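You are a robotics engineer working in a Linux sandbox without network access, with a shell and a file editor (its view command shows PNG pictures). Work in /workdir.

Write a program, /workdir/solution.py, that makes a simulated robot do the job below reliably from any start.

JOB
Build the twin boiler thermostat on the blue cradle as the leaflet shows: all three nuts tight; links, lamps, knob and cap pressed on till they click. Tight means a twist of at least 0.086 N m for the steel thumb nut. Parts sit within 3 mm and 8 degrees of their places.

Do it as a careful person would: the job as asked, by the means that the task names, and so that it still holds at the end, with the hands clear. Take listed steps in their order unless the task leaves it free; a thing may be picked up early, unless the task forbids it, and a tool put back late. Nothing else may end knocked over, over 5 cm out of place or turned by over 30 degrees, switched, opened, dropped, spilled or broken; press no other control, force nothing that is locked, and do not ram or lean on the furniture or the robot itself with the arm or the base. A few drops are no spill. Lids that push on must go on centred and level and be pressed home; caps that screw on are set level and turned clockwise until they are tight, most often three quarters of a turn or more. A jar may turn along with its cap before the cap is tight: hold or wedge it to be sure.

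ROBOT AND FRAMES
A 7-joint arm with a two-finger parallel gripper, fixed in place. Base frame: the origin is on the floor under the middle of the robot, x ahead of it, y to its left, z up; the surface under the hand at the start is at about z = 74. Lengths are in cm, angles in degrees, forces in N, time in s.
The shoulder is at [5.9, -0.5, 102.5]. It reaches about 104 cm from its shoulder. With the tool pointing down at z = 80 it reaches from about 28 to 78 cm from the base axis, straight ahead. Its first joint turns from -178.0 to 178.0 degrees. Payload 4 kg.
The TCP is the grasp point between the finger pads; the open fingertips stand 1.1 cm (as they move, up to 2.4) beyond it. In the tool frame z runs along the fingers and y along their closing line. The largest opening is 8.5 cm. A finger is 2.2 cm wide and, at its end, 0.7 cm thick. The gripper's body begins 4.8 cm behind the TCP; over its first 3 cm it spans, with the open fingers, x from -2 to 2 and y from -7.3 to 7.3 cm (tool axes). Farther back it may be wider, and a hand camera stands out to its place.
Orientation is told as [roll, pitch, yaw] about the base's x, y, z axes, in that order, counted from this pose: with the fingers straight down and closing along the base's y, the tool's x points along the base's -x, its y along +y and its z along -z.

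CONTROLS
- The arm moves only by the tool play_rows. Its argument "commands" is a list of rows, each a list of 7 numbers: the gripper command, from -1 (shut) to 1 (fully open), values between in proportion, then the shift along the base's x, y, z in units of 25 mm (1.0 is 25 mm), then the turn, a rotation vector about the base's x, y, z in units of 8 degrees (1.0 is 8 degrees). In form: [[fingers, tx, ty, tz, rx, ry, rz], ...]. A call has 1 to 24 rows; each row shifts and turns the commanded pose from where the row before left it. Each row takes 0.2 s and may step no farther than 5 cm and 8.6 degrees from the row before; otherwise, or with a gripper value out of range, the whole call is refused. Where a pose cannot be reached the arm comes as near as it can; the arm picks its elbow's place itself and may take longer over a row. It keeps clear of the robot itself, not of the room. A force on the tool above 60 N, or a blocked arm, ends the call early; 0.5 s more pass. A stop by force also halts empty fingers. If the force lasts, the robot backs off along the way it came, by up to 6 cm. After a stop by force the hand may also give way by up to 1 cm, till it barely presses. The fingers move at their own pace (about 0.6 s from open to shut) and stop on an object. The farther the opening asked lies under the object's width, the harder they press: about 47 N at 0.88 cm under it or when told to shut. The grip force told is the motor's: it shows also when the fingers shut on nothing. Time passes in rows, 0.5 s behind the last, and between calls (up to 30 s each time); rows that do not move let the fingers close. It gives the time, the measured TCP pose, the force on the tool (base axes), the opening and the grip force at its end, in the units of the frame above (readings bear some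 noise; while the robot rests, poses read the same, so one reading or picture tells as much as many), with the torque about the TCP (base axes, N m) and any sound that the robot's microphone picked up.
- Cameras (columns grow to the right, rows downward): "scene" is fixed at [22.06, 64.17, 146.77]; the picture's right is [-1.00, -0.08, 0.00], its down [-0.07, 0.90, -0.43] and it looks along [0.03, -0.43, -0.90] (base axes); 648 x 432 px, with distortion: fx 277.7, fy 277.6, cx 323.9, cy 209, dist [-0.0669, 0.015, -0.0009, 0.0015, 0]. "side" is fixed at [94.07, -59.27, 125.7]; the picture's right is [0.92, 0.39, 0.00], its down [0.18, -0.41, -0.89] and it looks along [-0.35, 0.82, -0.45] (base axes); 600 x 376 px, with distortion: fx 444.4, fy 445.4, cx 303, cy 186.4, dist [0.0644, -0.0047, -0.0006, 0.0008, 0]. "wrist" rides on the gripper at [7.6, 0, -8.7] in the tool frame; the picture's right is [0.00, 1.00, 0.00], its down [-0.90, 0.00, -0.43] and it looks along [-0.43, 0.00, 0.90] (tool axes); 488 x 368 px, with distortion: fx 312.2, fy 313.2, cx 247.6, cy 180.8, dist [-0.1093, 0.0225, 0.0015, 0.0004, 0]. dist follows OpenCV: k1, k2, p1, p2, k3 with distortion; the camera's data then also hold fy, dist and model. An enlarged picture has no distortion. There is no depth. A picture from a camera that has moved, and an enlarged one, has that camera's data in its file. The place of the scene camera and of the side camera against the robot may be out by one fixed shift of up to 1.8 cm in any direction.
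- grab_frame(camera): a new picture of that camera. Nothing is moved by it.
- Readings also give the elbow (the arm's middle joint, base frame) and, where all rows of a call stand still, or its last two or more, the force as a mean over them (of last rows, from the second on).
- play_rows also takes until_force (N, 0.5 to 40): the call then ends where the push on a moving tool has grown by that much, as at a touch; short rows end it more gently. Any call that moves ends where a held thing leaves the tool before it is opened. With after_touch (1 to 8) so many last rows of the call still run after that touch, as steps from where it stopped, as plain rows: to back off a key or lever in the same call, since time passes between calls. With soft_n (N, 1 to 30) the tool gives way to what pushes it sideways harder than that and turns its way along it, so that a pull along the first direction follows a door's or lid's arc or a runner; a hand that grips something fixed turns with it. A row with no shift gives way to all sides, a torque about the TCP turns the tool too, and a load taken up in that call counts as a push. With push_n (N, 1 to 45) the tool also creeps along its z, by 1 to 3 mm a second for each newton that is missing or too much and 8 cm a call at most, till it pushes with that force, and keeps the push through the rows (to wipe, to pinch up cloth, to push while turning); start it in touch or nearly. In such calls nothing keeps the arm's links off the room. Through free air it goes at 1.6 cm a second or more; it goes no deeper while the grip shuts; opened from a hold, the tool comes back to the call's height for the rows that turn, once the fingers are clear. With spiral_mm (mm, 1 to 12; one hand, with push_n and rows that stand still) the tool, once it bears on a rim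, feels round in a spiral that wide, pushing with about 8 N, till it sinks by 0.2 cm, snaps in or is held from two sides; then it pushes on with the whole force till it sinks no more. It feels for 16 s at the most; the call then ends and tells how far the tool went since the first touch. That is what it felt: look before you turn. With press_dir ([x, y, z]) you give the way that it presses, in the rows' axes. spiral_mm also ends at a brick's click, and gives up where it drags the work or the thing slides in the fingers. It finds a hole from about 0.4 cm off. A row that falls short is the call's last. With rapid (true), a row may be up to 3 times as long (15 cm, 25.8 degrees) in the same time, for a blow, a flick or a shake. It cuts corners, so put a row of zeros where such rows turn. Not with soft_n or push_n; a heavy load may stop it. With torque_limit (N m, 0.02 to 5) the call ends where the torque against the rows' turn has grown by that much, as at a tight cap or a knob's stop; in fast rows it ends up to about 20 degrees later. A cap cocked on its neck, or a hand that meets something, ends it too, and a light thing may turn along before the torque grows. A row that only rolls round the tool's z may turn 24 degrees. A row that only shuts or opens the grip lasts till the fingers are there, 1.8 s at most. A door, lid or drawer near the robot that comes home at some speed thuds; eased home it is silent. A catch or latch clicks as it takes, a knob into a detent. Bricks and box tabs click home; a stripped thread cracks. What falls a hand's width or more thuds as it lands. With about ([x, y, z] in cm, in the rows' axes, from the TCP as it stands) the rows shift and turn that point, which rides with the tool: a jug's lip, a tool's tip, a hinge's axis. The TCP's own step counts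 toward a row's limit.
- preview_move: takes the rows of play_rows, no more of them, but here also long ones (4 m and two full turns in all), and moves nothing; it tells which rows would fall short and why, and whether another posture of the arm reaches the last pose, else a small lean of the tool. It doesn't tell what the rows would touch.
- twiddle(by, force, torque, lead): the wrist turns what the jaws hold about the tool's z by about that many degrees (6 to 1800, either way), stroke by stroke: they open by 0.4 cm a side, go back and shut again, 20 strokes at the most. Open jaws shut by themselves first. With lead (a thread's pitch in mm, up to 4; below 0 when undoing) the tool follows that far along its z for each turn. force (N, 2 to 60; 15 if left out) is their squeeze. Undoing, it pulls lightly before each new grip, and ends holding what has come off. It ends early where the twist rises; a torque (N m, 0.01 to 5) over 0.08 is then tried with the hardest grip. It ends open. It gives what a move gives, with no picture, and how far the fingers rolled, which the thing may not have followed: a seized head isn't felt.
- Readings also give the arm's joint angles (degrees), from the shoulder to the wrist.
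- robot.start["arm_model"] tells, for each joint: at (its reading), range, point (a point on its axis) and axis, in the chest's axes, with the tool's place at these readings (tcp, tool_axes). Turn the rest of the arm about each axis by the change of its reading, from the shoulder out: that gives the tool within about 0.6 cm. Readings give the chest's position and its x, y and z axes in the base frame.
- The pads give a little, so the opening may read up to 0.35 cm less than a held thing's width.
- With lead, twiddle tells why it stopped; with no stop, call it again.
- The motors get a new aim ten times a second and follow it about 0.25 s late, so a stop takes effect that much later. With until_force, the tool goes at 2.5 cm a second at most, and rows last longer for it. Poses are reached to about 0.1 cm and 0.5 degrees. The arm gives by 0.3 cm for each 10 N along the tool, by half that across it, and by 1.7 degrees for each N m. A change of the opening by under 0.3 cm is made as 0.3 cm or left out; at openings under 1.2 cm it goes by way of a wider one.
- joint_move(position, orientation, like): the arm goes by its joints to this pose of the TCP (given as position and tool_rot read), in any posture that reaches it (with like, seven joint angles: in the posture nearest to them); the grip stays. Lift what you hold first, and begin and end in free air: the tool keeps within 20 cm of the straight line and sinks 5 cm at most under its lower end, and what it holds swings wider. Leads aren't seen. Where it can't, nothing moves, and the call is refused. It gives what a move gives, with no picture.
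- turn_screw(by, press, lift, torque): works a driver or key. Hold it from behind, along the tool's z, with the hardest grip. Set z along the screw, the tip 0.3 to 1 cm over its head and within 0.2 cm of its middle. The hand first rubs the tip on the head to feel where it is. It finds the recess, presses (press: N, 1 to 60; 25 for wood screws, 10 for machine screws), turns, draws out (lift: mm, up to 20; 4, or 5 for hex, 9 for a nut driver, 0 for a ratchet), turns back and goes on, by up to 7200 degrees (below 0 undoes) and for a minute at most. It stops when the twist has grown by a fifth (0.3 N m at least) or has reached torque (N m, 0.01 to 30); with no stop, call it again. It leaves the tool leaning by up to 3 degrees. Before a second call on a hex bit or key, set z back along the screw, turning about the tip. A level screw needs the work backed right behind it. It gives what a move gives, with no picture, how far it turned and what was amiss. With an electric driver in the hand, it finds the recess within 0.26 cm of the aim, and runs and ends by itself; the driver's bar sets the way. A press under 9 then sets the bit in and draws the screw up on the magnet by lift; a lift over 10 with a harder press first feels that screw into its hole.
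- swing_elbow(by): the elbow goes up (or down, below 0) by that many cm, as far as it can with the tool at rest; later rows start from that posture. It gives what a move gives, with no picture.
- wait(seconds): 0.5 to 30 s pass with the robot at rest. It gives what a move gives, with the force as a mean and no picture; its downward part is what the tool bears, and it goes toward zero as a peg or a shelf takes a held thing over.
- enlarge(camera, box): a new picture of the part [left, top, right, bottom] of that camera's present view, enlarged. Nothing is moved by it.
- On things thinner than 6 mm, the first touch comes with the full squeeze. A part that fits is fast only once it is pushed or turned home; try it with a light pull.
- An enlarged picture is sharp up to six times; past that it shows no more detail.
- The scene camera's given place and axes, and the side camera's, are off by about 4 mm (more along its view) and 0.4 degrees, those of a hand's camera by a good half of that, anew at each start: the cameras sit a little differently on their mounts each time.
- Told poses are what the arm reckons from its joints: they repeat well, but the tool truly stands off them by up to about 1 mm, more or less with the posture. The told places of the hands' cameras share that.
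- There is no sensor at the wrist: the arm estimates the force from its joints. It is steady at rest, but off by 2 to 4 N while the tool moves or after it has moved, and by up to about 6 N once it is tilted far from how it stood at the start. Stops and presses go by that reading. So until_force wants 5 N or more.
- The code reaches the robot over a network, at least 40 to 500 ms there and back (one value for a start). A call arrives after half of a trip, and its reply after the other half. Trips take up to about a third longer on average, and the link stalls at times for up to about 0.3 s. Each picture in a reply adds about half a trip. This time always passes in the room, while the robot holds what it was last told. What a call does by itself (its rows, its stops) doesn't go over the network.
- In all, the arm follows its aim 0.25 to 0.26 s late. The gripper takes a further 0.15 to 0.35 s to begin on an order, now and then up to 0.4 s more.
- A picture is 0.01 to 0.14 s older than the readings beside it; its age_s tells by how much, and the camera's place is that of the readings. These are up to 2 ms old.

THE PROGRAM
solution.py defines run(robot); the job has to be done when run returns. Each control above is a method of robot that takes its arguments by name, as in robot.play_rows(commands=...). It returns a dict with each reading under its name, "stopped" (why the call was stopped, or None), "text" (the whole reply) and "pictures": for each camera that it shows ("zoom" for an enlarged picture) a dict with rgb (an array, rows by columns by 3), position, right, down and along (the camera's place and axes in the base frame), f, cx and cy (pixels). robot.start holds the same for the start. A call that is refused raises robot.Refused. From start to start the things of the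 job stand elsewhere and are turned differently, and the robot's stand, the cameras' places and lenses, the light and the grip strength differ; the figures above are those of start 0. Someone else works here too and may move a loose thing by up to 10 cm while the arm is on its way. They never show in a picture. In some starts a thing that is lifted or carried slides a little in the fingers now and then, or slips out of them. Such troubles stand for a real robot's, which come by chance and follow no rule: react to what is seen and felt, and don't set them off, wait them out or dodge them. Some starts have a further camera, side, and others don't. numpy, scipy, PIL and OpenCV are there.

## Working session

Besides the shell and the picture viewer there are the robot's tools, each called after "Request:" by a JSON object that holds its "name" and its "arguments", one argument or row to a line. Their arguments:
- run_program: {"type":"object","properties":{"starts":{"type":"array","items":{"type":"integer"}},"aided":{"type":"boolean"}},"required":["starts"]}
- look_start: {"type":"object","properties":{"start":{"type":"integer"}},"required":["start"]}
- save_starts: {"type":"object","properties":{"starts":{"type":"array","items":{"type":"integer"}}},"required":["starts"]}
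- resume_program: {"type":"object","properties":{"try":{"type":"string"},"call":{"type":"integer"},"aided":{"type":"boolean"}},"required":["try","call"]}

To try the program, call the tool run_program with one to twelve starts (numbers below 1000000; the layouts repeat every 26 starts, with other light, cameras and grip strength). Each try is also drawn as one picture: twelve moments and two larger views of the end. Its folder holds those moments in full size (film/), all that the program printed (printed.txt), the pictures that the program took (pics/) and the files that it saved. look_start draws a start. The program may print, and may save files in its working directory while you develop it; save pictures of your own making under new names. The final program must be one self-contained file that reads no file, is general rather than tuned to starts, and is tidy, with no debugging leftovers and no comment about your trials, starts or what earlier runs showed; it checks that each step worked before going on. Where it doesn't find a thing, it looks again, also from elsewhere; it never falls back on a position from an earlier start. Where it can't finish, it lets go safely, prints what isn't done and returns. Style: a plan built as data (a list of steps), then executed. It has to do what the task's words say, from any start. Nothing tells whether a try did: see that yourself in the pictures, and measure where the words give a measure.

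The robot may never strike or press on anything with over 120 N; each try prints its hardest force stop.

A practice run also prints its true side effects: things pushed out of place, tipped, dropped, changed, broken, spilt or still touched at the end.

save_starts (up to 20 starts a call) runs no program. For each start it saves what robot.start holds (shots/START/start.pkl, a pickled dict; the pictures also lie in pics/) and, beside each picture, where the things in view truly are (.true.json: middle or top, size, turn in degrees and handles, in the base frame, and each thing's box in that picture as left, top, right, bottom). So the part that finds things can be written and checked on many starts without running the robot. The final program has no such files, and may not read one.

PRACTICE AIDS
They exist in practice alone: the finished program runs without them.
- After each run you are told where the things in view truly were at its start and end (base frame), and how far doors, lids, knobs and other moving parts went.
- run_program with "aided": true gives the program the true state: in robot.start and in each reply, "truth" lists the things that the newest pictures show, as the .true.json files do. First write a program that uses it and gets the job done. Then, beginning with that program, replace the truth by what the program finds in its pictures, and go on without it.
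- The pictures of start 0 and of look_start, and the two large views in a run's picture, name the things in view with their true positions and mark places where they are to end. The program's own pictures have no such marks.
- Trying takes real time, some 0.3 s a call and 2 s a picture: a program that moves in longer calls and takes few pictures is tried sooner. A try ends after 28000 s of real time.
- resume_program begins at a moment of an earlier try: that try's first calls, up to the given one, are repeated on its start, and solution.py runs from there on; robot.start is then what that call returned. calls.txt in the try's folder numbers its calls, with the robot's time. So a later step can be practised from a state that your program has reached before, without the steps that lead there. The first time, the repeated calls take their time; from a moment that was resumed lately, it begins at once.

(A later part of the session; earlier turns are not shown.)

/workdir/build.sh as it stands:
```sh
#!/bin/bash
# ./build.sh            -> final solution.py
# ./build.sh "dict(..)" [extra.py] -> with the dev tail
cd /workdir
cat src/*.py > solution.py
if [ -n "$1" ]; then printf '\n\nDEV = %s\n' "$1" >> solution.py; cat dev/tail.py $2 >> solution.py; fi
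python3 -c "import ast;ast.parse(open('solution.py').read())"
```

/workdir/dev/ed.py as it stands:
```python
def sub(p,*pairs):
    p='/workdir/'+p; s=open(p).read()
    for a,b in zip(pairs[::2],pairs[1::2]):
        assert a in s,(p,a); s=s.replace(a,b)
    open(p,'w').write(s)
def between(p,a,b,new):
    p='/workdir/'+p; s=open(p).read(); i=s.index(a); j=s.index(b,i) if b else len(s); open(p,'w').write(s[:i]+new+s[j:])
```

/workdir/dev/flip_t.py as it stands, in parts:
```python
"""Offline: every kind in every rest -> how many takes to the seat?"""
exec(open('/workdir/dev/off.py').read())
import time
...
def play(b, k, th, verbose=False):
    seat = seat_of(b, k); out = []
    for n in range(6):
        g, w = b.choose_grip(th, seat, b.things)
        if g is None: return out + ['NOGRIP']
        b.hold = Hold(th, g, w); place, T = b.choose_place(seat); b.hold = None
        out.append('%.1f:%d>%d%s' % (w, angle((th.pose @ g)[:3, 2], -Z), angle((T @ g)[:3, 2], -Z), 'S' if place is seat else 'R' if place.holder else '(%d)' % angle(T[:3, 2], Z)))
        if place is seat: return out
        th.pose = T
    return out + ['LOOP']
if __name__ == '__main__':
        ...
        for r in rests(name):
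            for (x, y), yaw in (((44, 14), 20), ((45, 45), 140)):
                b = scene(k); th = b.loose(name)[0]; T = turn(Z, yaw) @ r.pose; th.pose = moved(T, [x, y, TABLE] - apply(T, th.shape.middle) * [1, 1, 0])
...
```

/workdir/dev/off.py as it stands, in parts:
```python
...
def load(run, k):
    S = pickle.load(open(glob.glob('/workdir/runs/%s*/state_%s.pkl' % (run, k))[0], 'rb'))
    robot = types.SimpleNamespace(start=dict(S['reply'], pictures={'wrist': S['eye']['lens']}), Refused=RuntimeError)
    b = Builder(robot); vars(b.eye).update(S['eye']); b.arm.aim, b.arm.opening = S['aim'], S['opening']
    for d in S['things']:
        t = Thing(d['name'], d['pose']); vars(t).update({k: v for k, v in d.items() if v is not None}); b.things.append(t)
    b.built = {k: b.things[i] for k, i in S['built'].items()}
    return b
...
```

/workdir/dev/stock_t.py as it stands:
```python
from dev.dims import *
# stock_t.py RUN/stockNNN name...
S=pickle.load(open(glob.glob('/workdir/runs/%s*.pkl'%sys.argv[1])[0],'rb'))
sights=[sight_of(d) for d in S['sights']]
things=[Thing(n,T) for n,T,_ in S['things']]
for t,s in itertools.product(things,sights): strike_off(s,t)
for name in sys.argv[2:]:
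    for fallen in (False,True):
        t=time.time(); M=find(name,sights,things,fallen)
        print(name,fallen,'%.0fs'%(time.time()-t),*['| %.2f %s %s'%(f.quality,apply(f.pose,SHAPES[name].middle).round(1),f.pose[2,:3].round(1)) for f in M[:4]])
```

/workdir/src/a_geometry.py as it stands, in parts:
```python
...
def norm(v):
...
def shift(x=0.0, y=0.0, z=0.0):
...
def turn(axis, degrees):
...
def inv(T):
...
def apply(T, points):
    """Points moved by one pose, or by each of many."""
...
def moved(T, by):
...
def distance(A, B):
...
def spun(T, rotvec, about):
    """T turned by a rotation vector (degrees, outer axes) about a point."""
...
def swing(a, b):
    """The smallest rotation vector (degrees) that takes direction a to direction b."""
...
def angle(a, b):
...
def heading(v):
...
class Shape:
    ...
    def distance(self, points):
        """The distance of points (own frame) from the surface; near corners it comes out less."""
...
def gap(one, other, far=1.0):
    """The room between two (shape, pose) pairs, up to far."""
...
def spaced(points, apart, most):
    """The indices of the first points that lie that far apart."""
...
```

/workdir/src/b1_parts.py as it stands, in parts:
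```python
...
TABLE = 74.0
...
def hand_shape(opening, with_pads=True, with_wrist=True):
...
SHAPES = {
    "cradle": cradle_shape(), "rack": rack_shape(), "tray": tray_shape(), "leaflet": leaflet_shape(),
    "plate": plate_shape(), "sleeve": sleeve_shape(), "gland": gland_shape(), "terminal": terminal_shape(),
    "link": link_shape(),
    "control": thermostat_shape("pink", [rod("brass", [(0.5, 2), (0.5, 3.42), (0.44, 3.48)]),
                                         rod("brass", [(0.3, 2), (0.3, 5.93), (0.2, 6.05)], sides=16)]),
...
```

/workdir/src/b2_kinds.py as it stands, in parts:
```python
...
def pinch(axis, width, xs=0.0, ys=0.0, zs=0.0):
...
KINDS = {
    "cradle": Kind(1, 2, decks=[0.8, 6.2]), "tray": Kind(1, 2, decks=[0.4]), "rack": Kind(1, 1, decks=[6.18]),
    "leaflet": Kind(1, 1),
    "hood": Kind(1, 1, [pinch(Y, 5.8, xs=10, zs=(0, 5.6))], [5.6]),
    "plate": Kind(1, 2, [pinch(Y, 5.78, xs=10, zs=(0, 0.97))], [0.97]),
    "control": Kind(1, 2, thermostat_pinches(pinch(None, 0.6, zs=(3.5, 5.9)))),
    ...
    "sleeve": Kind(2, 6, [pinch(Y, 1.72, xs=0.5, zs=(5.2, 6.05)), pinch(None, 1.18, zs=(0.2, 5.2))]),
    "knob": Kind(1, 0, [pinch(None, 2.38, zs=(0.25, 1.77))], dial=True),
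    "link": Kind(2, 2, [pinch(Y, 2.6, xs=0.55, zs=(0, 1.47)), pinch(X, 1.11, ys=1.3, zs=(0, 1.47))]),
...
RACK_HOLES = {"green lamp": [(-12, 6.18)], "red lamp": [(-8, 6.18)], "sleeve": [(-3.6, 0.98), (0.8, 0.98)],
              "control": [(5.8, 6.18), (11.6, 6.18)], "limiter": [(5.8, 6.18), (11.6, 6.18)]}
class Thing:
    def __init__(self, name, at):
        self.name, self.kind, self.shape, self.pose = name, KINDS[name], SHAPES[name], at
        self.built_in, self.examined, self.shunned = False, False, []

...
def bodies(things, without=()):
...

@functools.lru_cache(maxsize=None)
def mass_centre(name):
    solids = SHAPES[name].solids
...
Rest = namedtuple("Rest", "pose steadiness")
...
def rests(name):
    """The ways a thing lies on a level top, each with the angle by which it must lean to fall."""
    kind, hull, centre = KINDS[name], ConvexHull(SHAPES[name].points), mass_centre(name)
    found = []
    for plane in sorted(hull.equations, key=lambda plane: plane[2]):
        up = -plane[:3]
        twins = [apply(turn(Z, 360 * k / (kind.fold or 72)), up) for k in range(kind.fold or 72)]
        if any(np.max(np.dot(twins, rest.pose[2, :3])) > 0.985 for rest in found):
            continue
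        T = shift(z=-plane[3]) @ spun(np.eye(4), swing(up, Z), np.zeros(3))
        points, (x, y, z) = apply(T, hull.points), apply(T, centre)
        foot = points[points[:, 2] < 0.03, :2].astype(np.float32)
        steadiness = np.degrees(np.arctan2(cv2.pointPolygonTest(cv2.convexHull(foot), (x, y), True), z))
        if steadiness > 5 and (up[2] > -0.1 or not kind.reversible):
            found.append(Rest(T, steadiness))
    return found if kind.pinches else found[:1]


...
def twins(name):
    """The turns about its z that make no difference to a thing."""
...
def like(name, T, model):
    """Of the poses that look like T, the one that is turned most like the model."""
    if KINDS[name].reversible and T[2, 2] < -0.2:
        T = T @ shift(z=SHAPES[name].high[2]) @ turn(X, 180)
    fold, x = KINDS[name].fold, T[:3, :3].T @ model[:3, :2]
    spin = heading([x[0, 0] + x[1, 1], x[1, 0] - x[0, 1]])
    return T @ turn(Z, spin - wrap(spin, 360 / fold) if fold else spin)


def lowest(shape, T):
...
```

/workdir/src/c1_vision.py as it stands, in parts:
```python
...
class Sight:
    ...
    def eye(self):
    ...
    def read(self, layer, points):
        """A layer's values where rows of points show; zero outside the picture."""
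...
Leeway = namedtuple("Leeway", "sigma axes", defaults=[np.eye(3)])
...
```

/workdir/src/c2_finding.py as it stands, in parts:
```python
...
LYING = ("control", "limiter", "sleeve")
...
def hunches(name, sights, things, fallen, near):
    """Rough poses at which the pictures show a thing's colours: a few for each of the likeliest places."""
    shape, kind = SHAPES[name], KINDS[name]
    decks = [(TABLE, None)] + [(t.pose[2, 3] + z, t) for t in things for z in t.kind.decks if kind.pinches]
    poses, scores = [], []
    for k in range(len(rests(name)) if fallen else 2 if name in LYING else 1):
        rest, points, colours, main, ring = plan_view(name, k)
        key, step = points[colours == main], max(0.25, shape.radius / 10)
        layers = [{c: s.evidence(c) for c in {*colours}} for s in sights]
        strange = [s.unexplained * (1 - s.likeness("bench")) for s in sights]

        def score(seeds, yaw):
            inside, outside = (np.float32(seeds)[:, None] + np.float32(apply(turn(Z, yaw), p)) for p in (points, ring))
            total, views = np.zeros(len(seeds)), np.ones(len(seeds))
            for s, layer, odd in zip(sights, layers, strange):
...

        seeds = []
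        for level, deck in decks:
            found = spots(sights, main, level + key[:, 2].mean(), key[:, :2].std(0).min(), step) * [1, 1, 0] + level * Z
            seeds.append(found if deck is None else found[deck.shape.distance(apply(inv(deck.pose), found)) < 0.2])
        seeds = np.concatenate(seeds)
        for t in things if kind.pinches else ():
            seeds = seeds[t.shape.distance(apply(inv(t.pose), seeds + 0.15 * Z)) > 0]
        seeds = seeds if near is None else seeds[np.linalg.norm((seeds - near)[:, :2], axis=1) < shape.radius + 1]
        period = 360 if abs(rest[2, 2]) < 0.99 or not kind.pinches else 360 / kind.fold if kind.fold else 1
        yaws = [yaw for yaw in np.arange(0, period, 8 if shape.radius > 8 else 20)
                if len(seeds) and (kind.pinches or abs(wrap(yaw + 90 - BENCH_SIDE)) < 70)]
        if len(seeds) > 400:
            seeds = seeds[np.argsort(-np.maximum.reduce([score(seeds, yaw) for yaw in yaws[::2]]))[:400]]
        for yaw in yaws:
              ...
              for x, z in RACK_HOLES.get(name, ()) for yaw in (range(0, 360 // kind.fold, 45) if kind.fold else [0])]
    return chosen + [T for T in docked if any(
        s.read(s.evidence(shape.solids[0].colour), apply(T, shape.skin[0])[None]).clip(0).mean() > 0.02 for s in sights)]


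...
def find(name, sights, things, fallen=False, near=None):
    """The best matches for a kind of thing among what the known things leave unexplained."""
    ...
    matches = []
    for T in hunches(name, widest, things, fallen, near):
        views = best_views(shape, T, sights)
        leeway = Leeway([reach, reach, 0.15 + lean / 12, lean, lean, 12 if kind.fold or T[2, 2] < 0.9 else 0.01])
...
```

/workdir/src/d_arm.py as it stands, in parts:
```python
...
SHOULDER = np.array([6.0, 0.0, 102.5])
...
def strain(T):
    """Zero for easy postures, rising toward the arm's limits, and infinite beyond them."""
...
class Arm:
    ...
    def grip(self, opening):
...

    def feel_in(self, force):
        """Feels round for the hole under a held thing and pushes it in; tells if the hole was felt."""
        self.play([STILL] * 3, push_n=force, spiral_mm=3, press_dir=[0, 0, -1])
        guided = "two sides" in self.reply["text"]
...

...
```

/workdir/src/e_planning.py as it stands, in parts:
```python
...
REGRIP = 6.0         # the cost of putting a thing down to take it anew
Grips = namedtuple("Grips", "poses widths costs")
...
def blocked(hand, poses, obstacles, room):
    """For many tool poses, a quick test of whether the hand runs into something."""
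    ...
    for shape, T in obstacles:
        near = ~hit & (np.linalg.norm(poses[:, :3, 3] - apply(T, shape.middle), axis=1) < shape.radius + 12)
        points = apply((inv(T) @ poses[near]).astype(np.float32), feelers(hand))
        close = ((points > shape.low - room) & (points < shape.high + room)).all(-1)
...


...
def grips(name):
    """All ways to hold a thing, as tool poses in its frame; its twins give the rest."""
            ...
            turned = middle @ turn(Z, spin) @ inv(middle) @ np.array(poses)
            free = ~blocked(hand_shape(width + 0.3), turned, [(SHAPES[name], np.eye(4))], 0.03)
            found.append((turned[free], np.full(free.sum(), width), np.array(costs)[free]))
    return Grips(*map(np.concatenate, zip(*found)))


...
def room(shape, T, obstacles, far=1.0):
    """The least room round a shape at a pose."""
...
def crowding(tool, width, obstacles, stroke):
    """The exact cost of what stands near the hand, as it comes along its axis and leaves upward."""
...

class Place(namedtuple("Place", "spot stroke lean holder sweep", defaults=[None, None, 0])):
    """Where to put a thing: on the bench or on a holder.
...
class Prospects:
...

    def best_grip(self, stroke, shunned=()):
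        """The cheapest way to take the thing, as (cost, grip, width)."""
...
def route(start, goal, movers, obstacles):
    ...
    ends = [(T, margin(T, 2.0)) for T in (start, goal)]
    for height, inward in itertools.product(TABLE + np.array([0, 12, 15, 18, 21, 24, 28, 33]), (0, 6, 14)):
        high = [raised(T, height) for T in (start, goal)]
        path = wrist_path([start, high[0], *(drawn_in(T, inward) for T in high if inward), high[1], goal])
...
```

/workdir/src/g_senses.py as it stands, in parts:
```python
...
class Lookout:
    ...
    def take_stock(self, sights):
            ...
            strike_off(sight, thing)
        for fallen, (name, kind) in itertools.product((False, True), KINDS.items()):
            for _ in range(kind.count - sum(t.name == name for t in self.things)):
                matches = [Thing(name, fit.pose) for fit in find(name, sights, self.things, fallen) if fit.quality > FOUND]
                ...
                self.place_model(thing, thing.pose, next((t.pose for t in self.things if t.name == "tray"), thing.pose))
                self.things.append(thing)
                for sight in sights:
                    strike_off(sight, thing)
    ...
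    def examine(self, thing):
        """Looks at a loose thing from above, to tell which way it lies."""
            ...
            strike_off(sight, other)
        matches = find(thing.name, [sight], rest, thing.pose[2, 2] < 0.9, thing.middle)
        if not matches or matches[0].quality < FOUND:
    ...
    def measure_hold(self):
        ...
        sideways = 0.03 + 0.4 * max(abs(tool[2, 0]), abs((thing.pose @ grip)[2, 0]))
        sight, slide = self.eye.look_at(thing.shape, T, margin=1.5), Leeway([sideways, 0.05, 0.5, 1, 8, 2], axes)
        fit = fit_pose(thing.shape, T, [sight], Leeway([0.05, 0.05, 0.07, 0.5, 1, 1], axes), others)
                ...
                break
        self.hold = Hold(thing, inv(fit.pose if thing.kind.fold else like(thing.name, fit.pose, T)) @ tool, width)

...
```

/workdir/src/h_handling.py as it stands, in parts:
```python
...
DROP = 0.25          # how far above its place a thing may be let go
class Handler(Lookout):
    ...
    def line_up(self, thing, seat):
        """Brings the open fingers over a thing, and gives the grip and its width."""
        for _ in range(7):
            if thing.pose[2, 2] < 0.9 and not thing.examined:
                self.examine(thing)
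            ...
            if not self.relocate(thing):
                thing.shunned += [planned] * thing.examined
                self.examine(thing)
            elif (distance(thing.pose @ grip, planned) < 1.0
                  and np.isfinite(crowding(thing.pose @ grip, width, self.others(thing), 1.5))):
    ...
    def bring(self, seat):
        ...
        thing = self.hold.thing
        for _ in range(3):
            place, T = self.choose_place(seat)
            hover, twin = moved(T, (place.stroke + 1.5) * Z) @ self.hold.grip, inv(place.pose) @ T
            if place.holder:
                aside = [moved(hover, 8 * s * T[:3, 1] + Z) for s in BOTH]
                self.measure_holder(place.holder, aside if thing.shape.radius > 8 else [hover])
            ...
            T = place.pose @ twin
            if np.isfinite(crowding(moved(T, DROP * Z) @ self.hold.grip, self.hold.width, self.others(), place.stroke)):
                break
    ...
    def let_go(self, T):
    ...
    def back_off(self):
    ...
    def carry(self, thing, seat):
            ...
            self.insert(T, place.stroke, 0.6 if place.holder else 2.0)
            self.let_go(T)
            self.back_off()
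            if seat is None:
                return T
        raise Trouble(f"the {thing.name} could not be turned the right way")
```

```bash
cd /workdir; cat > t.py <<'EOF'
exec(open('dev/ed.py').read())
sub('src/b2_kinds.py',
'self.built_in, self.examined, self.shunned = False, False, []', 'self.built_in, self.examined, self.shunned, self.put_down = False, False, [], []',
'''@functools.lru_cache(maxsize=None)
def rests(name):''', '''def same_side_up(name, A, B):
    fold = KINDS[name].fold or 72
    return max(apply(turn(Z, 360 * k / fold), A[2, :3]) @ B[2, :3] for k in range(fold)) > 0.985


@functools.lru_cache(maxsize=None)
def rests(name):''',
'''        twins = [apply(turn(Z, 360 * k / (kind.fold or 72)), up) for k in range(kind.fold or 72)]
        if any(np.max(np.dot(twins, rest.pose[2, :3])) > 0.985 for rest in found):
            continue
        T = shift(z=-plane[3]) @ spun(np.eye(4), swing(up, Z), np.zeros(3))
''', '''        T = shift(z=-plane[3]) @ spun(np.eye(4), swing(up, Z), np.zeros(3))
        if any(same_side_up(name, T, rest.pose) for rest in found):
            continue
''',
'''@functools.lru_cache(maxsize=None)
def mass_centre''', '''def inland(points, things):
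    """How far points lie inside the outline of all that stands on the bench."""
    corners = cv2.convexHull(np.vstack([apply(t.pose, t.shape.points)[:, :2] for t in things]).astype(np.float32))
    return np.array([cv2.pointPolygonTest(corners, (float(x), float(y)), True) for x, y, _ in points])


@functools.lru_cache(maxsize=None)
def mass_centre''')
sub('src/c2_finding.py',
'''    for k in range(len(rests(name)) if fallen else 2 if name in LYING else 1):
''', '''    for k in range(1, len(rests(name))) if fallen else range(1 + (name in LYING)):
''',
'''        seeds = seeds if near is None''', '''        seeds = seeds[inland(seeds, things) > -18] if fallen and things else seeds
        seeds = seeds if near is None''',
'''    for T in hunches(name, widest, things, fallen, near):
''', '''    for T in [T for way in {False, fallen} for T in hunches(name, widest, things, way, near)]:
''', 'return chosen + [T for T in docked if any(', 'return chosen + [T for T in docked if not fallen and any(')
sub('src/g_senses.py',
'''        for fallen, (name, kind) in itertools.product((False, True), KINDS.items()):
''', '''        for fallen, (name, kind) in itertools.product([False] * (not self.things) + [True], KINDS.items()):
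''',
'''                self.things.append(thing)
''', '''                thing.examined = not fallen and thing.pose[2, 2] > 0.9
                self.things.append(thing)
''',
'rest, thing.pose[2, 2] < 0.9, thing.middle)', 'rest, True, thing.middle)')
sub('src/h_handling.py', 'if thing.pose[2, 2] < 0.9 and not thing.examined:', 'if not thing.examined:',
'''                thing.shunned += [planned] * thing.examined
                self.examine(thing)
''', '''                thing.examined, thing.shunned = False, thing.shunned + [planned] * attempt
''', '''        for _ in range(7):
            if not thing''', '''        for attempt in range(7):
            if not thing''',
'''            self.let_go(T)
            self.back_off()
            if seat is None''', '''            self.let_go(T)
            self.back_off()
            thing.put_down.append(T)
            if seat is None''',
'moved(T, DROP * Z) @ self.hold.grip, self.hold.width', 'moved(T, (place.drop + DROP) * Z) @ self.hold.grip, self.hold.width')
between('src/e_planning.py', 'class Place(', '    def best_grip(', '''class Place(namedtuple("Place", "spot stroke lean holder sweep drop toll", defaults=[None, None, 0, 0.0, 0.0])):
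    """Where to put a thing: on the bench or on a holder.

    The stroke is how far above its spot the thing starts to meet what is there, and it may fall
    by the drop. The tool may lean by so much, and must be free to turn the thing by the sweep.
    """

    @property
    def pose(self):
        return self.holder.pose @ self.spot if self.holder else self.spot


def stations(thing, things):
    """Free places on the bench and in the rack where a thing can be let go."""
    name, shape, others = thing.name, thing.shape, bodies(things, [thing])

    def toll(T):
        return 4.0 * sum(same_side_up(name, T, before) for before in thing.put_down)

    grid = np.array([(x, y, TABLE + 0.15) for x in range(-20, 90, 2) for y in range(-30, 90, 2)], float)
    grid = grid[inland(grid, things) > 0]
    free = np.min([s.distance(apply(inv(T), grid)) for s, T in others] + [inland(grid, things) + 2], axis=0)
    worth = np.minimum(free, shape.radius + 6) - 0.12 * np.abs(np.linalg.norm((grid - SHOULDER)[:, :2], axis=1) - 56)
    grid = grid[np.argsort(-worth)]
    places = []
    for (x, y, _), rest in itertools.product(grid[spaced(grid, 5, 6 if shape.radius > 8 else 2)], rests(name)):
        period = 360 // len(twins(name)) if abs(rest.pose[2, 2]) > 0.99 else 360
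        for yaw in range(0, period, 15 if shape.radius > 8 else 30) if rest.steadiness > 8 else ():
            T = turn(Z, yaw) @ rest.pose
            T = moved(T, [x, y, TABLE] - apply(T, shape.middle) * [1, 1, 0])
            if (min(gap((shape, T), other, 1.5) for other in others) > 1.2
                    and inland(apply(T, shape.points[::4]), things).min() > -2):
                places.append(Place(T, 0.0, drop=min(0.02 * rest.steadiness, 0.5), toll=1 + 15 / rest.steadiness + toll(T)))
    for rack in (t for t in things if t.name == "rack"):
        for x, z in RACK_HOLES.get(name, ()):
            for yaw in range(0, 360 // len(twins(name)), 90):
                spot = shift(x, 0, z) @ turn(Z, yaw)
                if room(shape, rack.pose @ shift(z=0.5) @ spot, bodies(things, [thing, rack])) > 0.3:
                    places.append(Place(spot, rack.shape.high[2] - lowest(shape, spot), holder=rack, drop=0.3, toll=toll(spot)))
    return places


class Prospects:
    """Where a thing can go next on its way to a seat, and what each grip is worth for that."""

    def __init__(self, thing, things, seat, detours):
        self.thing, self.obstacles, self.grips = thing, bodies(things, [thing]), grips(thing.name)
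        self.places = [seat] * bool(seat) + detours
        self.costs = np.array([self.efforts(place, place.drop, place is seat) for place in self.places])
        self.costs = self.costs.reshape(-1, len(self.grips.costs))
        self.onward = tolls = np.array([place.toll for place in self.places])
        if seat and detours:
            taking = np.array([self.efforts(place, 0.0, False) for place in detours]) + self.grips.costs
            self.onward = np.r_[0, np.full(len(detours), np.inf)]
            for _ in range(4):
                self.onward[1:] = REGRIP + tolls[1:] + (taking + self.worth()).min(1)

    def efforts(self, place, drop, crowded):
        obstacles = self.obstacles if crowded else bodies([place.holder] * bool(place.holder))
        return efforts(self.thing.name, self.grips, shift(z=drop) @ place.pose, obstacles, place.lean).min(0)

    def worth(self):
        return (self.costs + self.onward[:, None]).min(0, initial=np.inf)

    def best_place(self, grip, width, hints=None, drop=0.0):
        """The cheapest place for the thing held like this, as (cost, place, the thing's pose there).

        The thing may be let go higher than its place allows by the drop.
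        """
        name, held = self.thing.name, Grips(grip[None], np.array([width]), None)
        hints = self.onward if hints is None else hints + self.onward
        best, tries = (np.inf, None, None), 0
        for k in np.argsort(hints):
            place = self.places[k]
            if hints[k] >= best[0] or tries > 12:
                break
            above = shift(z=place.drop + drop)
            costs = efforts(name, held, above @ place.pose, [], place.lean and place.lean + 10)[:, 0] + self.onward[k]
            for twin in np.argsort(costs):
                if costs[twin] < best[0]:
                    T, tries = place.pose @ twins(name)[twin], tries + 0.25
                    tools = [above @ T @ turn(Z, -a) @ grip for a in range(0, place.sweep + 1, 50)]
                    cost = costs[twin] + max(crowding(tool, width, self.obstacles, place.stroke + 1.5) + strain(tool)
                                             for tool in tools)
                    best = min(best, (cost, place, T), key=lambda option: option[0])
        return best

''')
sub('src/e_planning.py', '''    for height, inward in itertools.product(TABLE + np.array([0, 12, 15, 18, 21, 24, 28, 33]), (0, 6, 14)):
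''', '''    for inward, height in itertools.product((0, 6, 14), TABLE + np.array([0, 12, 15, 18, 21, 24, 28, 33])):
''')
sub('dev/flip_t.py', 'th.pose = T\n    return', 'th.pose = T; th.put_down.append(T)\n    return', '(((44, 14), 20), ((45, 45), 140))', '(((47, 12), 20), ((56, 8), 140), ((32, 42), 260))')
sub('dev/off.py', "if v is not None}); b.things", "if v is not None}); t.examined = True; b.things")
EOF
python3 t.py; (python3 dev/flip_t.py 3 5 7 11 > /tmp/a.txt 2>&1 &  python3 dev/flip_t.py 12 16 18 19 > /tmp/b.txt 2>&1; wait); cat /tmp/a.txt /tmp/b.txt
```

```text
gland [0. 0. 1.] st14 3.0:0>0S 0s
gland [0. 0. 1.] st14 3.0:0>0S 0s
gland [0. 0. 1.] st14 NOGRIP 0s
gland [0.87 0.5  0.  ] st9 NOGRIP 0s
gland [0.87 0.5  0.  ] st9 NOGRIP 0s
gland [0.87 0.5  0.  ] st9 NOGRIP 1s
gland [-0.36  0.93  0.  ] st14 NOGRIP 0s
gland [-0.36  0.93  0.  ] st14 2.7:20>20(90) 2.7:48>45(0) 3.0:0>0S 2s
gland [-0.36  0.93  0.  ] st14 2.7:62>29(0) 3.0:0>0S 2s
gland [-0.36 -0.93  0.  ] st14 2.7:20>20(90) 2.7:20>20(90) 2.7:20>20(90) 2.7:20>20(90) 2.7:20>20(90) 2.7:20>20(90) LOOP 7s
gland [-0.36 -0.93  0.  ] st14 2.7:20>20(90) 2.7:20>20(90) 2.7:20>20(90) 2.7:20>20(90) 2.7:20>20(90) 2.7:20>20(90) LOOP 7s
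gland [-0.36 -0.93  0.  ] st14 NOGRIP 1s
gland [ 0.87 -0.5   0.  ] st9 NOGRIP 1s
gland [ 0.87 -0.5   0.  ] st9 NOGRIP 1s
gland [ 0.87 -0.5   0.  ] st9 NOGRIP 1s
gland [1. 0. 0.] st21 3.0:0>0(90) 3.0:30>59(0) 3.0:0>0S 2s
gland [1. 0. 0.] st21 3.0:30>59(0) 3.0:0>0S 2s
gland [1. 0. 0.] st21 3.0:14>14(90) 3.0:45>45(0) 3.0:0>0S 3s
gland [-1.  0.  0.] st16 3.0:0>0(90) 3.0:45>45(0) 3.0:0>0S 3s
gland [-1.  0.  0.] st16 3.0:0>0(90) 3.0:45>45(0) 3.0:0>0S 3s
gland [-1.  0.  0.] st16 3.0:14>14(90) 3.0:45>45(0) 3.0:0>0S 3s
terminal [0. 0. 1.] st33 3.6:0>0S 1s
terminal [0. 0. 1.] st33 3.6:0>0S 0s
terminal [0. 0. 1.] st33 3.6:14>14S 0s
terminal [-1.  0.  0.] st47 3.6:0>0(90) 3.6:30>59(0) 3.6:0>0S 2s
terminal [-1.  0.  0.] st47 3.6:0>0(90) 3.6:30>59(0) 3.6:0>0S 2s
terminal [-1.  0.  0.] st47 NOGRIP 0s
terminal [0. 1. 0.] st19 1.4:45>45(0) 3.6:0>0S 1s
terminal [0. 1. 0.] st19 1.4:29>59(0) 3.6:0>0S 1s
terminal [0. 1. 0.] st19 1.4:60>29(0) 3.6:0>0S 1s
terminal [ 0.   -0.67 -0.75] st9 1.4:18>29(90) 1.4:45>45(0) 3.6:0>0S 2s
terminal [ 0.   -0.67 -0.75] st9 1.4:18>29(90) 1.4:45>45(0) 3.6:0>0S 2s
terminal [ 0.   -0.67 -0.75] st9 1.4:71>60(90) 1.4:45>45(0) 3.6:0>0S 2s
link [0. 0. 1.] st28 2.6:0>0S 0s
link [0. 0. 1.] st28 2.6:0>0S 0s
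link [0. 0. 1.] st28 2.6:14>14S 0s
link [1. 0. 0.] st41 2.6:0>0(90) 2.6:30>59(0) 2.6:0>0S 2s
link [1. 0. 0.] st41 2.6:30>59(0) 2.6:0>0S 1s
link [1. 0. 0.] st41 2.6:14>14(90) 2.6:30>59(0) 2.6:0>0S 1s
link [0. 1. 0.] st20 1.1:45>45(0) 2.6:0>0S 0s
link [0. 1. 0.] st20 1.1:29>59(0) 2.6:0>0S 0s
link [0. 1. 0.] st20 1.1:59>29(0) 2.6:0>0S 0s
link [ 0.  0. -1.] st42 1.1:45>45(90) 1.1:0>0(90) 1.1:45>45(0) 2.6:0>0S 1s
link [ 0.  0. -1.] st42 1.1:29>60(90) 1.1:0>0(90) 1.1:45>45(0) 2.6:0>0S 1s
link [ 0.  0. -1.] st42 1.1:60>29(90) 1.1:0>0(90) 1.1:45>45(0) 2.6:0>0S 1s
bar [0. 0. 1.] st68 2.0:0>0S 0s
bar [0. 0. 1.] st68 2.0:0>0S 0s
bar [0. 0. 1.] st68 2.0:0>0S 0s
bar [0. 1. 0.] st22 NOGRIP 0s
bar [0. 1. 0.] st22 NOGRIP 0s
bar [0. 1. 0.] st22 NOGRIP 0s
bar [1. 0. 0.] st5 NOGRIP 0s
bar [1. 0. 0.] st5 2.0:45>45S 0s
bar [1. 0. 0.] st5 2.0:30>59(0) 2.0:0>0S 0s
nut [0. 0. 1.] st64 1.6:0>0S 2s
nut [0. 0. 1.] st64 1.6:0>0S 2s
nut [0. 0. 1.] st64 1.6:0>0S 1s
nut [-0.99  0.16 -0.  ] st9 1.6:6>6(90) 1.6:60>29(0) 1.6:0>0S 4s
nut [-0.99  0.16 -0.  ] st9 1.6:5>5(90) 1.6:60>29(0) 1.6:0>0S 4s
nut [-0.99  0.16 -0.  ] st9 NOGRIP 0s
green lamp [0. 0. 1.] st15 1.5:0>0S 1s
green lamp [0. 0. 1.] st15 1.5:0>0S 1s
green lamp [0. 0. 1.] st15 1.5:0>0S 0s
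green lamp [0.99 0.16 0.  ] st9 NOGRIP 1s
green lamp [0.99 0.16 0.  ] st9 1.5:30>59(0) 1.5:0>0S 2s
green lamp [0.99 0.16 0.  ] st9 NOGRIP 1s
green lamp [ 0.  0. -1.] st26 1.5:45>45(90) 1.5:60>29S 2s
green lamp [ 0.  0. -1.] st26 1.5:45>45(90) 1.5:60>29S 2s
green lamp [ 0.  0. -1.] st26 1.5:45>45(90) 1.5:60>29S 2s
knob [0. 0. 1.] st61 2.4:0>0S 1s
knob [0. 0. 1.] st61 2.4:0>0S 0s
knob [0. 0. 1.] st61 2.4:0>0S 0s
knob [-0.92  0.1  -0.37] st6 NOGRIP 1s
knob [-0.92  0.1  -0.37] st6 NOGRIP 1s
knob [-0.92  0.1  -0.37] st6 NOGRIP 1s
knob [ 0.    0.01 -1.  ] st46 NOGRIP 1s
knob [ 0.    0.01 -1.  ] st46 NOGRIP 1s
knob [ 0.    0.01 -1.  ] st46 NOGRIP 1s
cap [0. 0. 1.] st37 1.8:0>0S 1s
cap [0. 0. 1.] st37 1.8:0>0S 0s
cap [0. 0. 1.] st37 1.8:0>0S 0s
cap [-0.99  0.16 -0.  ] st9 1.8:8>5(90) 1.8:30>59(0) 1.8:0>0S 4s
cap [-0.99  0.16 -0.  ] st9 1.8:5>5(90) 1.8:30>59(0) 1.8:0>0S 4s
cap [-0.99  0.16 -0.  ] st9 1.8:16>16(90) 1.8:30>59(0) 1.8:0>0S 4s
cap [ 0.  0. -1.] st44 1.8:45>45(90) 1.8:31>59(0) 1.8:0>0S 4s
cap [ 0.  0. -1.] st44 1.8:45>45(90) 1.8:31>59(0) 1.8:0>0S 5s
cap [ 0.  0. -1.] st44 1.8:45>45(90) 1.8:31>59(0) 1.8:0>0S 4s
```

```bash
cd /workdir; cat > t.py <<'EOF'
exec(open('dev/ed.py').read())
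sub('src/b2_kinds.py',
'''        if steadiness > 5 and (up[2] > -0.1 or not kind.reversible):
            found.append(Rest(T, steadiness))
''', '''        if steadiness > 5 and (up[2] > -0.1 or not kind.reversible):
            found.append(Rest(T if kind.fold else like(name, T, T), steadiness))
''',
'''    """Of the poses that look like T, the one that is turned most like the model."""
''', '''    """Of the poses that look like T, the one that is turned most like the model.

    A round thing that lies on its side has its y level.
    """
''',
'''    spin = heading([x[0, 0] + x[1, 1], x[1, 0] - x[0, 1]])
''', '''    spin = heading([x[0, 0] + x[1, 1], x[1, 0] - x[0, 1]] if fold or abs(T[2, 2]) > 0.7 else T[2, :2])
''',
'[pinch(None, 2.38, zs=(0.25, 1.77))]', '[pinch(None, 2.38, zs=(0.25, 1.77)), pinch(None, 3.6, zs=(0, 0.25))]')
sub('src/e_planning.py', ' if rest.steadiness > 8 else ():', ':')
sub('src/g_senses.py', 'inv(fit.pose if thing.kind.fold else like(thing.name, fit.pose, T)) @ tool', 'inv(fit.pose) @ tool',
 'Leeway([sideways, 0.05, 0.5, 1, 8, 2], axes)', 'Leeway([sideways, 0.05, 0.5, 1, 8, 2], axes)')
sub('dev/flip_t.py', '((32, 42), 260)', '((52, 8), 260)')
EOF
python3 t.py; (python3 dev/flip_t.py 3 16 > /tmp/a.txt 2>&1 &  python3 dev/flip_t.py 12 18 > /tmp/b.txt 2>&1; wait); cat /tmp/a.txt /tmp/b.txt | grep -v "^[a-z ]*\[0. 0. 1.\].*0>0S"
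```

```text
gland [0.87 0.5  0.  ] st9 NOGRIP 0s
gland [0.87 0.5  0.  ] st9 NOGRIP 0s
gland [0.87 0.5  0.  ] st9 NOGRIP 0s
gland [-0.36  0.93  0.  ] st14 NOGRIP 1s
gland [-0.36  0.93  0.  ] st14 2.7:20>20(90) 2.7:48>45(0) 3.0:0>0S 2s
gland [-0.36  0.93  0.  ] st14 2.7:20>20(90) 2.7:48>45(0) 3.0:0>0S 3s
gland [-0.36 -0.93  0.  ] st14 2.7:20>20(90) 2.7:20>20(90) 2.7:20>20(90) 2.7:20>20(90) 2.7:20>20(90) 2.7:20>20(90) LOOP 7s
gland [-0.36 -0.93  0.  ] st14 2.7:20>20(90) 2.7:20>20(90) 2.7:20>20(90) 2.7:20>20(90) 2.7:20>20(90) 2.7:20>20(90) LOOP 7s
gland [-0.36 -0.93  0.  ] st14 2.7:48>45(0) 3.0:0>0S 1s
gland [ 0.87 -0.5   0.  ] st9 NOGRIP 1s
gland [ 0.87 -0.5   0.  ] st9 NOGRIP 1s
gland [ 0.87 -0.5   0.  ] st9 NOGRIP 1s
gland [1. 0. 0.] st21 3.0:0>0(90) 3.0:30>59(0) 3.0:0>0S 3s
gland [1. 0. 0.] st21 3.0:30>59(0) 3.0:0>0S 2s
gland [1. 0. 0.] st21 3.0:0>0(90) 3.0:30>59(0) 3.0:0>0S 3s
gland [-1.  0.  0.] st16 3.0:0>0(90) 3.0:45>45(0) 3.0:0>0S 3s
gland [-1.  0.  0.] st16 3.0:0>0(90) 3.0:45>45(0) 3.0:0>0S 3s
gland [-1.  0.  0.] st16 3.0:45>45(0) 3.0:0>0S 2s
green lamp [1. 0. 0.] st9 1.5:0>0(90) 1.5:30>60R 1.5:0>0S 3s
green lamp [1. 0. 0.] st9 1.5:30>60R 1.5:0>0S 2s
green lamp [1. 0. 0.] st9 1.5:14>75R 1.5:0>0S 2s
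green lamp [ 0.  0. -1.] st26 1.5:45>45(90) 1.5:14>75R 1.5:0>0S 4s
green lamp [ 0.  0. -1.] st26 1.5:45>45(90) 1.5:14>75R 1.5:0>0S 4s
green lamp [ 0.  0. -1.] st26 1.5:45>45(90) 1.5:14>75R 1.5:0>0S 4s
nut [ 1.  0. -0.] st9 1.6:0>0(90) 1.6:30>59(0) 1.6:0>0S 3s
nut [ 1.  0. -0.] st9 1.6:0>0(90) 1.6:30>59(0) 1.6:0>0S 3s
nut [ 1.  0. -0.] st9 1.6:30>59(0) 1.6:0>0S 3s
knob [ 0.93 -0.   -0.37] st6 3.6:15>15(111) 2.4:21>21(111) 2.4:21>21(111) 2.4:21>21(111) 2.4:21>21(111) 2.4:21>21(111) LOOP 30s
knob [ 0.93 -0.   -0.37] st6 3.6:6>6(111) 2.4:21>21(111) 2.4:21>21(111) 2.4:21>21(111) 2.4:21>21(111) 2.4:21>21(111) LOOP 24s
knob [ 0.93 -0.   -0.37] st6 2.4:51>59(0) 2.4:0>0S 2s
knob [ 0.    0.01 -1.  ] st46 3.6:44>26(111) 2.4:21>21(111) 2.4:21>21(111) 2.4:21>21(111) 2.4:21>21(111) 2.4:21>21(111) LOOP 13s
knob [ 0.    0.01 -1.  ] st46 3.6:0>0(179) 3.6:29>39(111) 2.4:21>21(111) 2.4:21>21(111) 2.4:21>21(111) 2.4:21>21(111) LOOP 14s
knob [ 0.    0.01 -1.  ] st46 3.6:30>43(111) 2.4:66>45(0) 2.4:0>0S 4s
```

```bash
cd /workdir; cat > t.py <<'EOF'
exec(open('dev/ed.py').read())
sub('src/e_planning.py',
'''        near = ~hit & (np.linalg.norm(poses[:, :3, 3] - apply(T, shape.middle), axis=1) < shape.radius + 12)
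        points =''', '''        reach = shape.radius + 7 + 2 * (apply(T, shape.points)[:, 2].max() - TABLE)
        near = ~hit & (np.linalg.norm(poses[:, :3, 3] - apply(T, shape.middle), axis=1) < reach)
        if not near.any():
            continue
        points =''',
'self.efforts(place, place.drop, place is seat) for', 'self.efforts(place, place.drop, place is seat or place.holder) for',
'self.efforts(place, 0.0, False) for', 'self.efforts(place, 0.0, True) for',
'''        obstacles = self.obstacles if crowded else bodies([place.holder] * bool(place.holder))
''', '''        obstacles = self.obstacles if crowded else []
''',
'''        return 4.0 * sum(same_side_up(name, T, before) for before in thing.put_down)
''', '''        return sum(2.0 * same_side_up(name, T, before) + 4.0 * (distance(T, before) < 3 and angle(T[:3, 2], before[:3, 2]) < 20)
                   for before in thing.put_down)
''', 'toll=toll(spot)', 'toll=toll(rack.pose @ spot)',
'''            free = ~blocked(hand_shape(width + 0.3), turned, [(SHAPES[name], np.eye(4))], 0.03)
''', '''            free = ~blocked(hand_shape(width + 0.3), shift(z=TABLE) @ turned, [(SHAPES[name], shift(z=TABLE))], 0.03)
''')
EOF
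python3 t.py; (python3 dev/flip_t.py 3 16 > /tmp/a.txt 2>&1 &  python3 dev/flip_t.py 18 > /tmp/b.txt 2>&1; wait); cat /tmp/a.txt /tmp/b.txt | grep -v "^[a-z ]*\[0. 0. 1.\].*0>0S"
```

```text
gland [0.87 0.5  0.  ] st9 NOGRIP 1s
gland [0.87 0.5  0.  ] st9 NOGRIP 1s
gland [0.87 0.5  0.  ] st9 NOGRIP 1s
gland [-0.36  0.93  0.  ] st14 NOGRIP 1s
gland [-0.36  0.93  0.  ] st14 2.7:20>20(90) 2.7:48>45(0) 3.0:0>0S 5s
gland [-0.36  0.93  0.  ] st14 2.7:20>20(90) 2.7:48>45(0) 3.0:0>0S 5s
gland [-0.36 -0.93  0.  ] st14 2.7:20>20(90) 2.7:20>20(90) 2.7:20>20(90) 2.7:20>20(90) 2.7:48>45(0) 3.0:0>0S 12s
gland [-0.36 -0.93  0.  ] st14 2.7:20>20(90) 2.7:20>20(90) 2.7:20>20(90) 2.7:20>20(90) 2.7:48>45(0) 3.0:0>0S 12s
gland [-0.36 -0.93  0.  ] st14 2.7:48>45(0) 3.0:0>0S 2s
gland [ 0.87 -0.5   0.  ] st9 NOGRIP 1s
gland [ 0.87 -0.5   0.  ] st9 NOGRIP 1s
gland [ 0.87 -0.5   0.  ] st9 NOGRIP 1s
gland [1. 0. 0.] st21 3.0:0>0(90) 3.0:30>59(0) 3.0:0>0S 5s
gland [1. 0. 0.] st21 3.0:30>59(0) 3.0:0>0S 3s
gland [1. 0. 0.] st21 3.0:0>0(90) 3.0:30>59(0) 3.0:0>0S 5s
gland [-1.  0.  0.] st16 3.0:0>0(90) 3.0:45>45(0) 3.0:0>0S 5s
gland [-1.  0.  0.] st16 3.0:0>0(90) 3.0:45>45(0) 3.0:0>0S 5s
gland [-1.  0.  0.] st16 3.0:45>45(0) 3.0:0>0S 3s
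green lamp [1. 0. 0.] st9 1.5:0>0(90) 1.5:30>60R 1.5:0>0S 7s
green lamp [1. 0. 0.] st9 1.5:30>60R 1.5:0>0S 3s
green lamp [1. 0. 0.] st9 1.5:14>75R 1.5:0>0S 4s
green lamp [ 0.  0. -1.] st26 1.5:45>45(90) 1.5:14>75R 1.5:0>0S 7s
green lamp [ 0.  0. -1.] st26 1.5:45>45(90) 1.5:14>75R 1.5:0>0S 7s
green lamp [ 0.  0. -1.] st26 1.5:45>45(90) 1.5:14>75R 1.5:0>0S 7s
knob [ 0.93 -0.   -0.37] st6 3.6:15>15(111) 2.4:21>21(111) 2.4:66>45(0) 2.4:0>0S 54s
knob [ 0.93 -0.   -0.37] st6 3.6:6>6(111) 2.4:21>21(111) 2.4:66>45(0) 2.4:0>0S 55s
knob [ 0.93 -0.   -0.37] st6 2.4:51>59(0) 2.4:0>0S 10s
knob [ 0.    0.01 -1.  ] st46 3.6:44>26(111) 2.4:21>21(111) 2.4:66>45(0) 2.4:0>0S 32s
knob [ 0.    0.01 -1.  ] st46 3.6:0>0(179) 3.6:29>39(111) 2.4:21>21(111) 2.4:21>21(111) 2.4:66>45(0) 2.4:0>0S 51s
knob [ 0.    0.01 -1.  ] st46 3.6:30>43(111) 2.4:66>45(0) 2.4:0>0S 20s
```

```bash
cd /workdir; cat > t.py <<'EOF'
exec(open('dev/ed.py').read())
sub('src/d_arm.py', 'def feel_in(self, force):', 'def feel_in(self, width):', 'push_n=force, spiral_mm=3,', 'push_n=12, spiral_mm=10 * width,')
sub('src/h_handling.py', '''        for _ in range(3):
            if left < proud:
                return
            guided = self.arm.feel_in(12)
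''', '''        for _ in range(3):
            if left < proud:
                return
            guided = self.arm.feel_in(0.2)
''')
EOF
python3 t.py; ./build.sh "dict(keep=1)"
```

```text
(no output)
```

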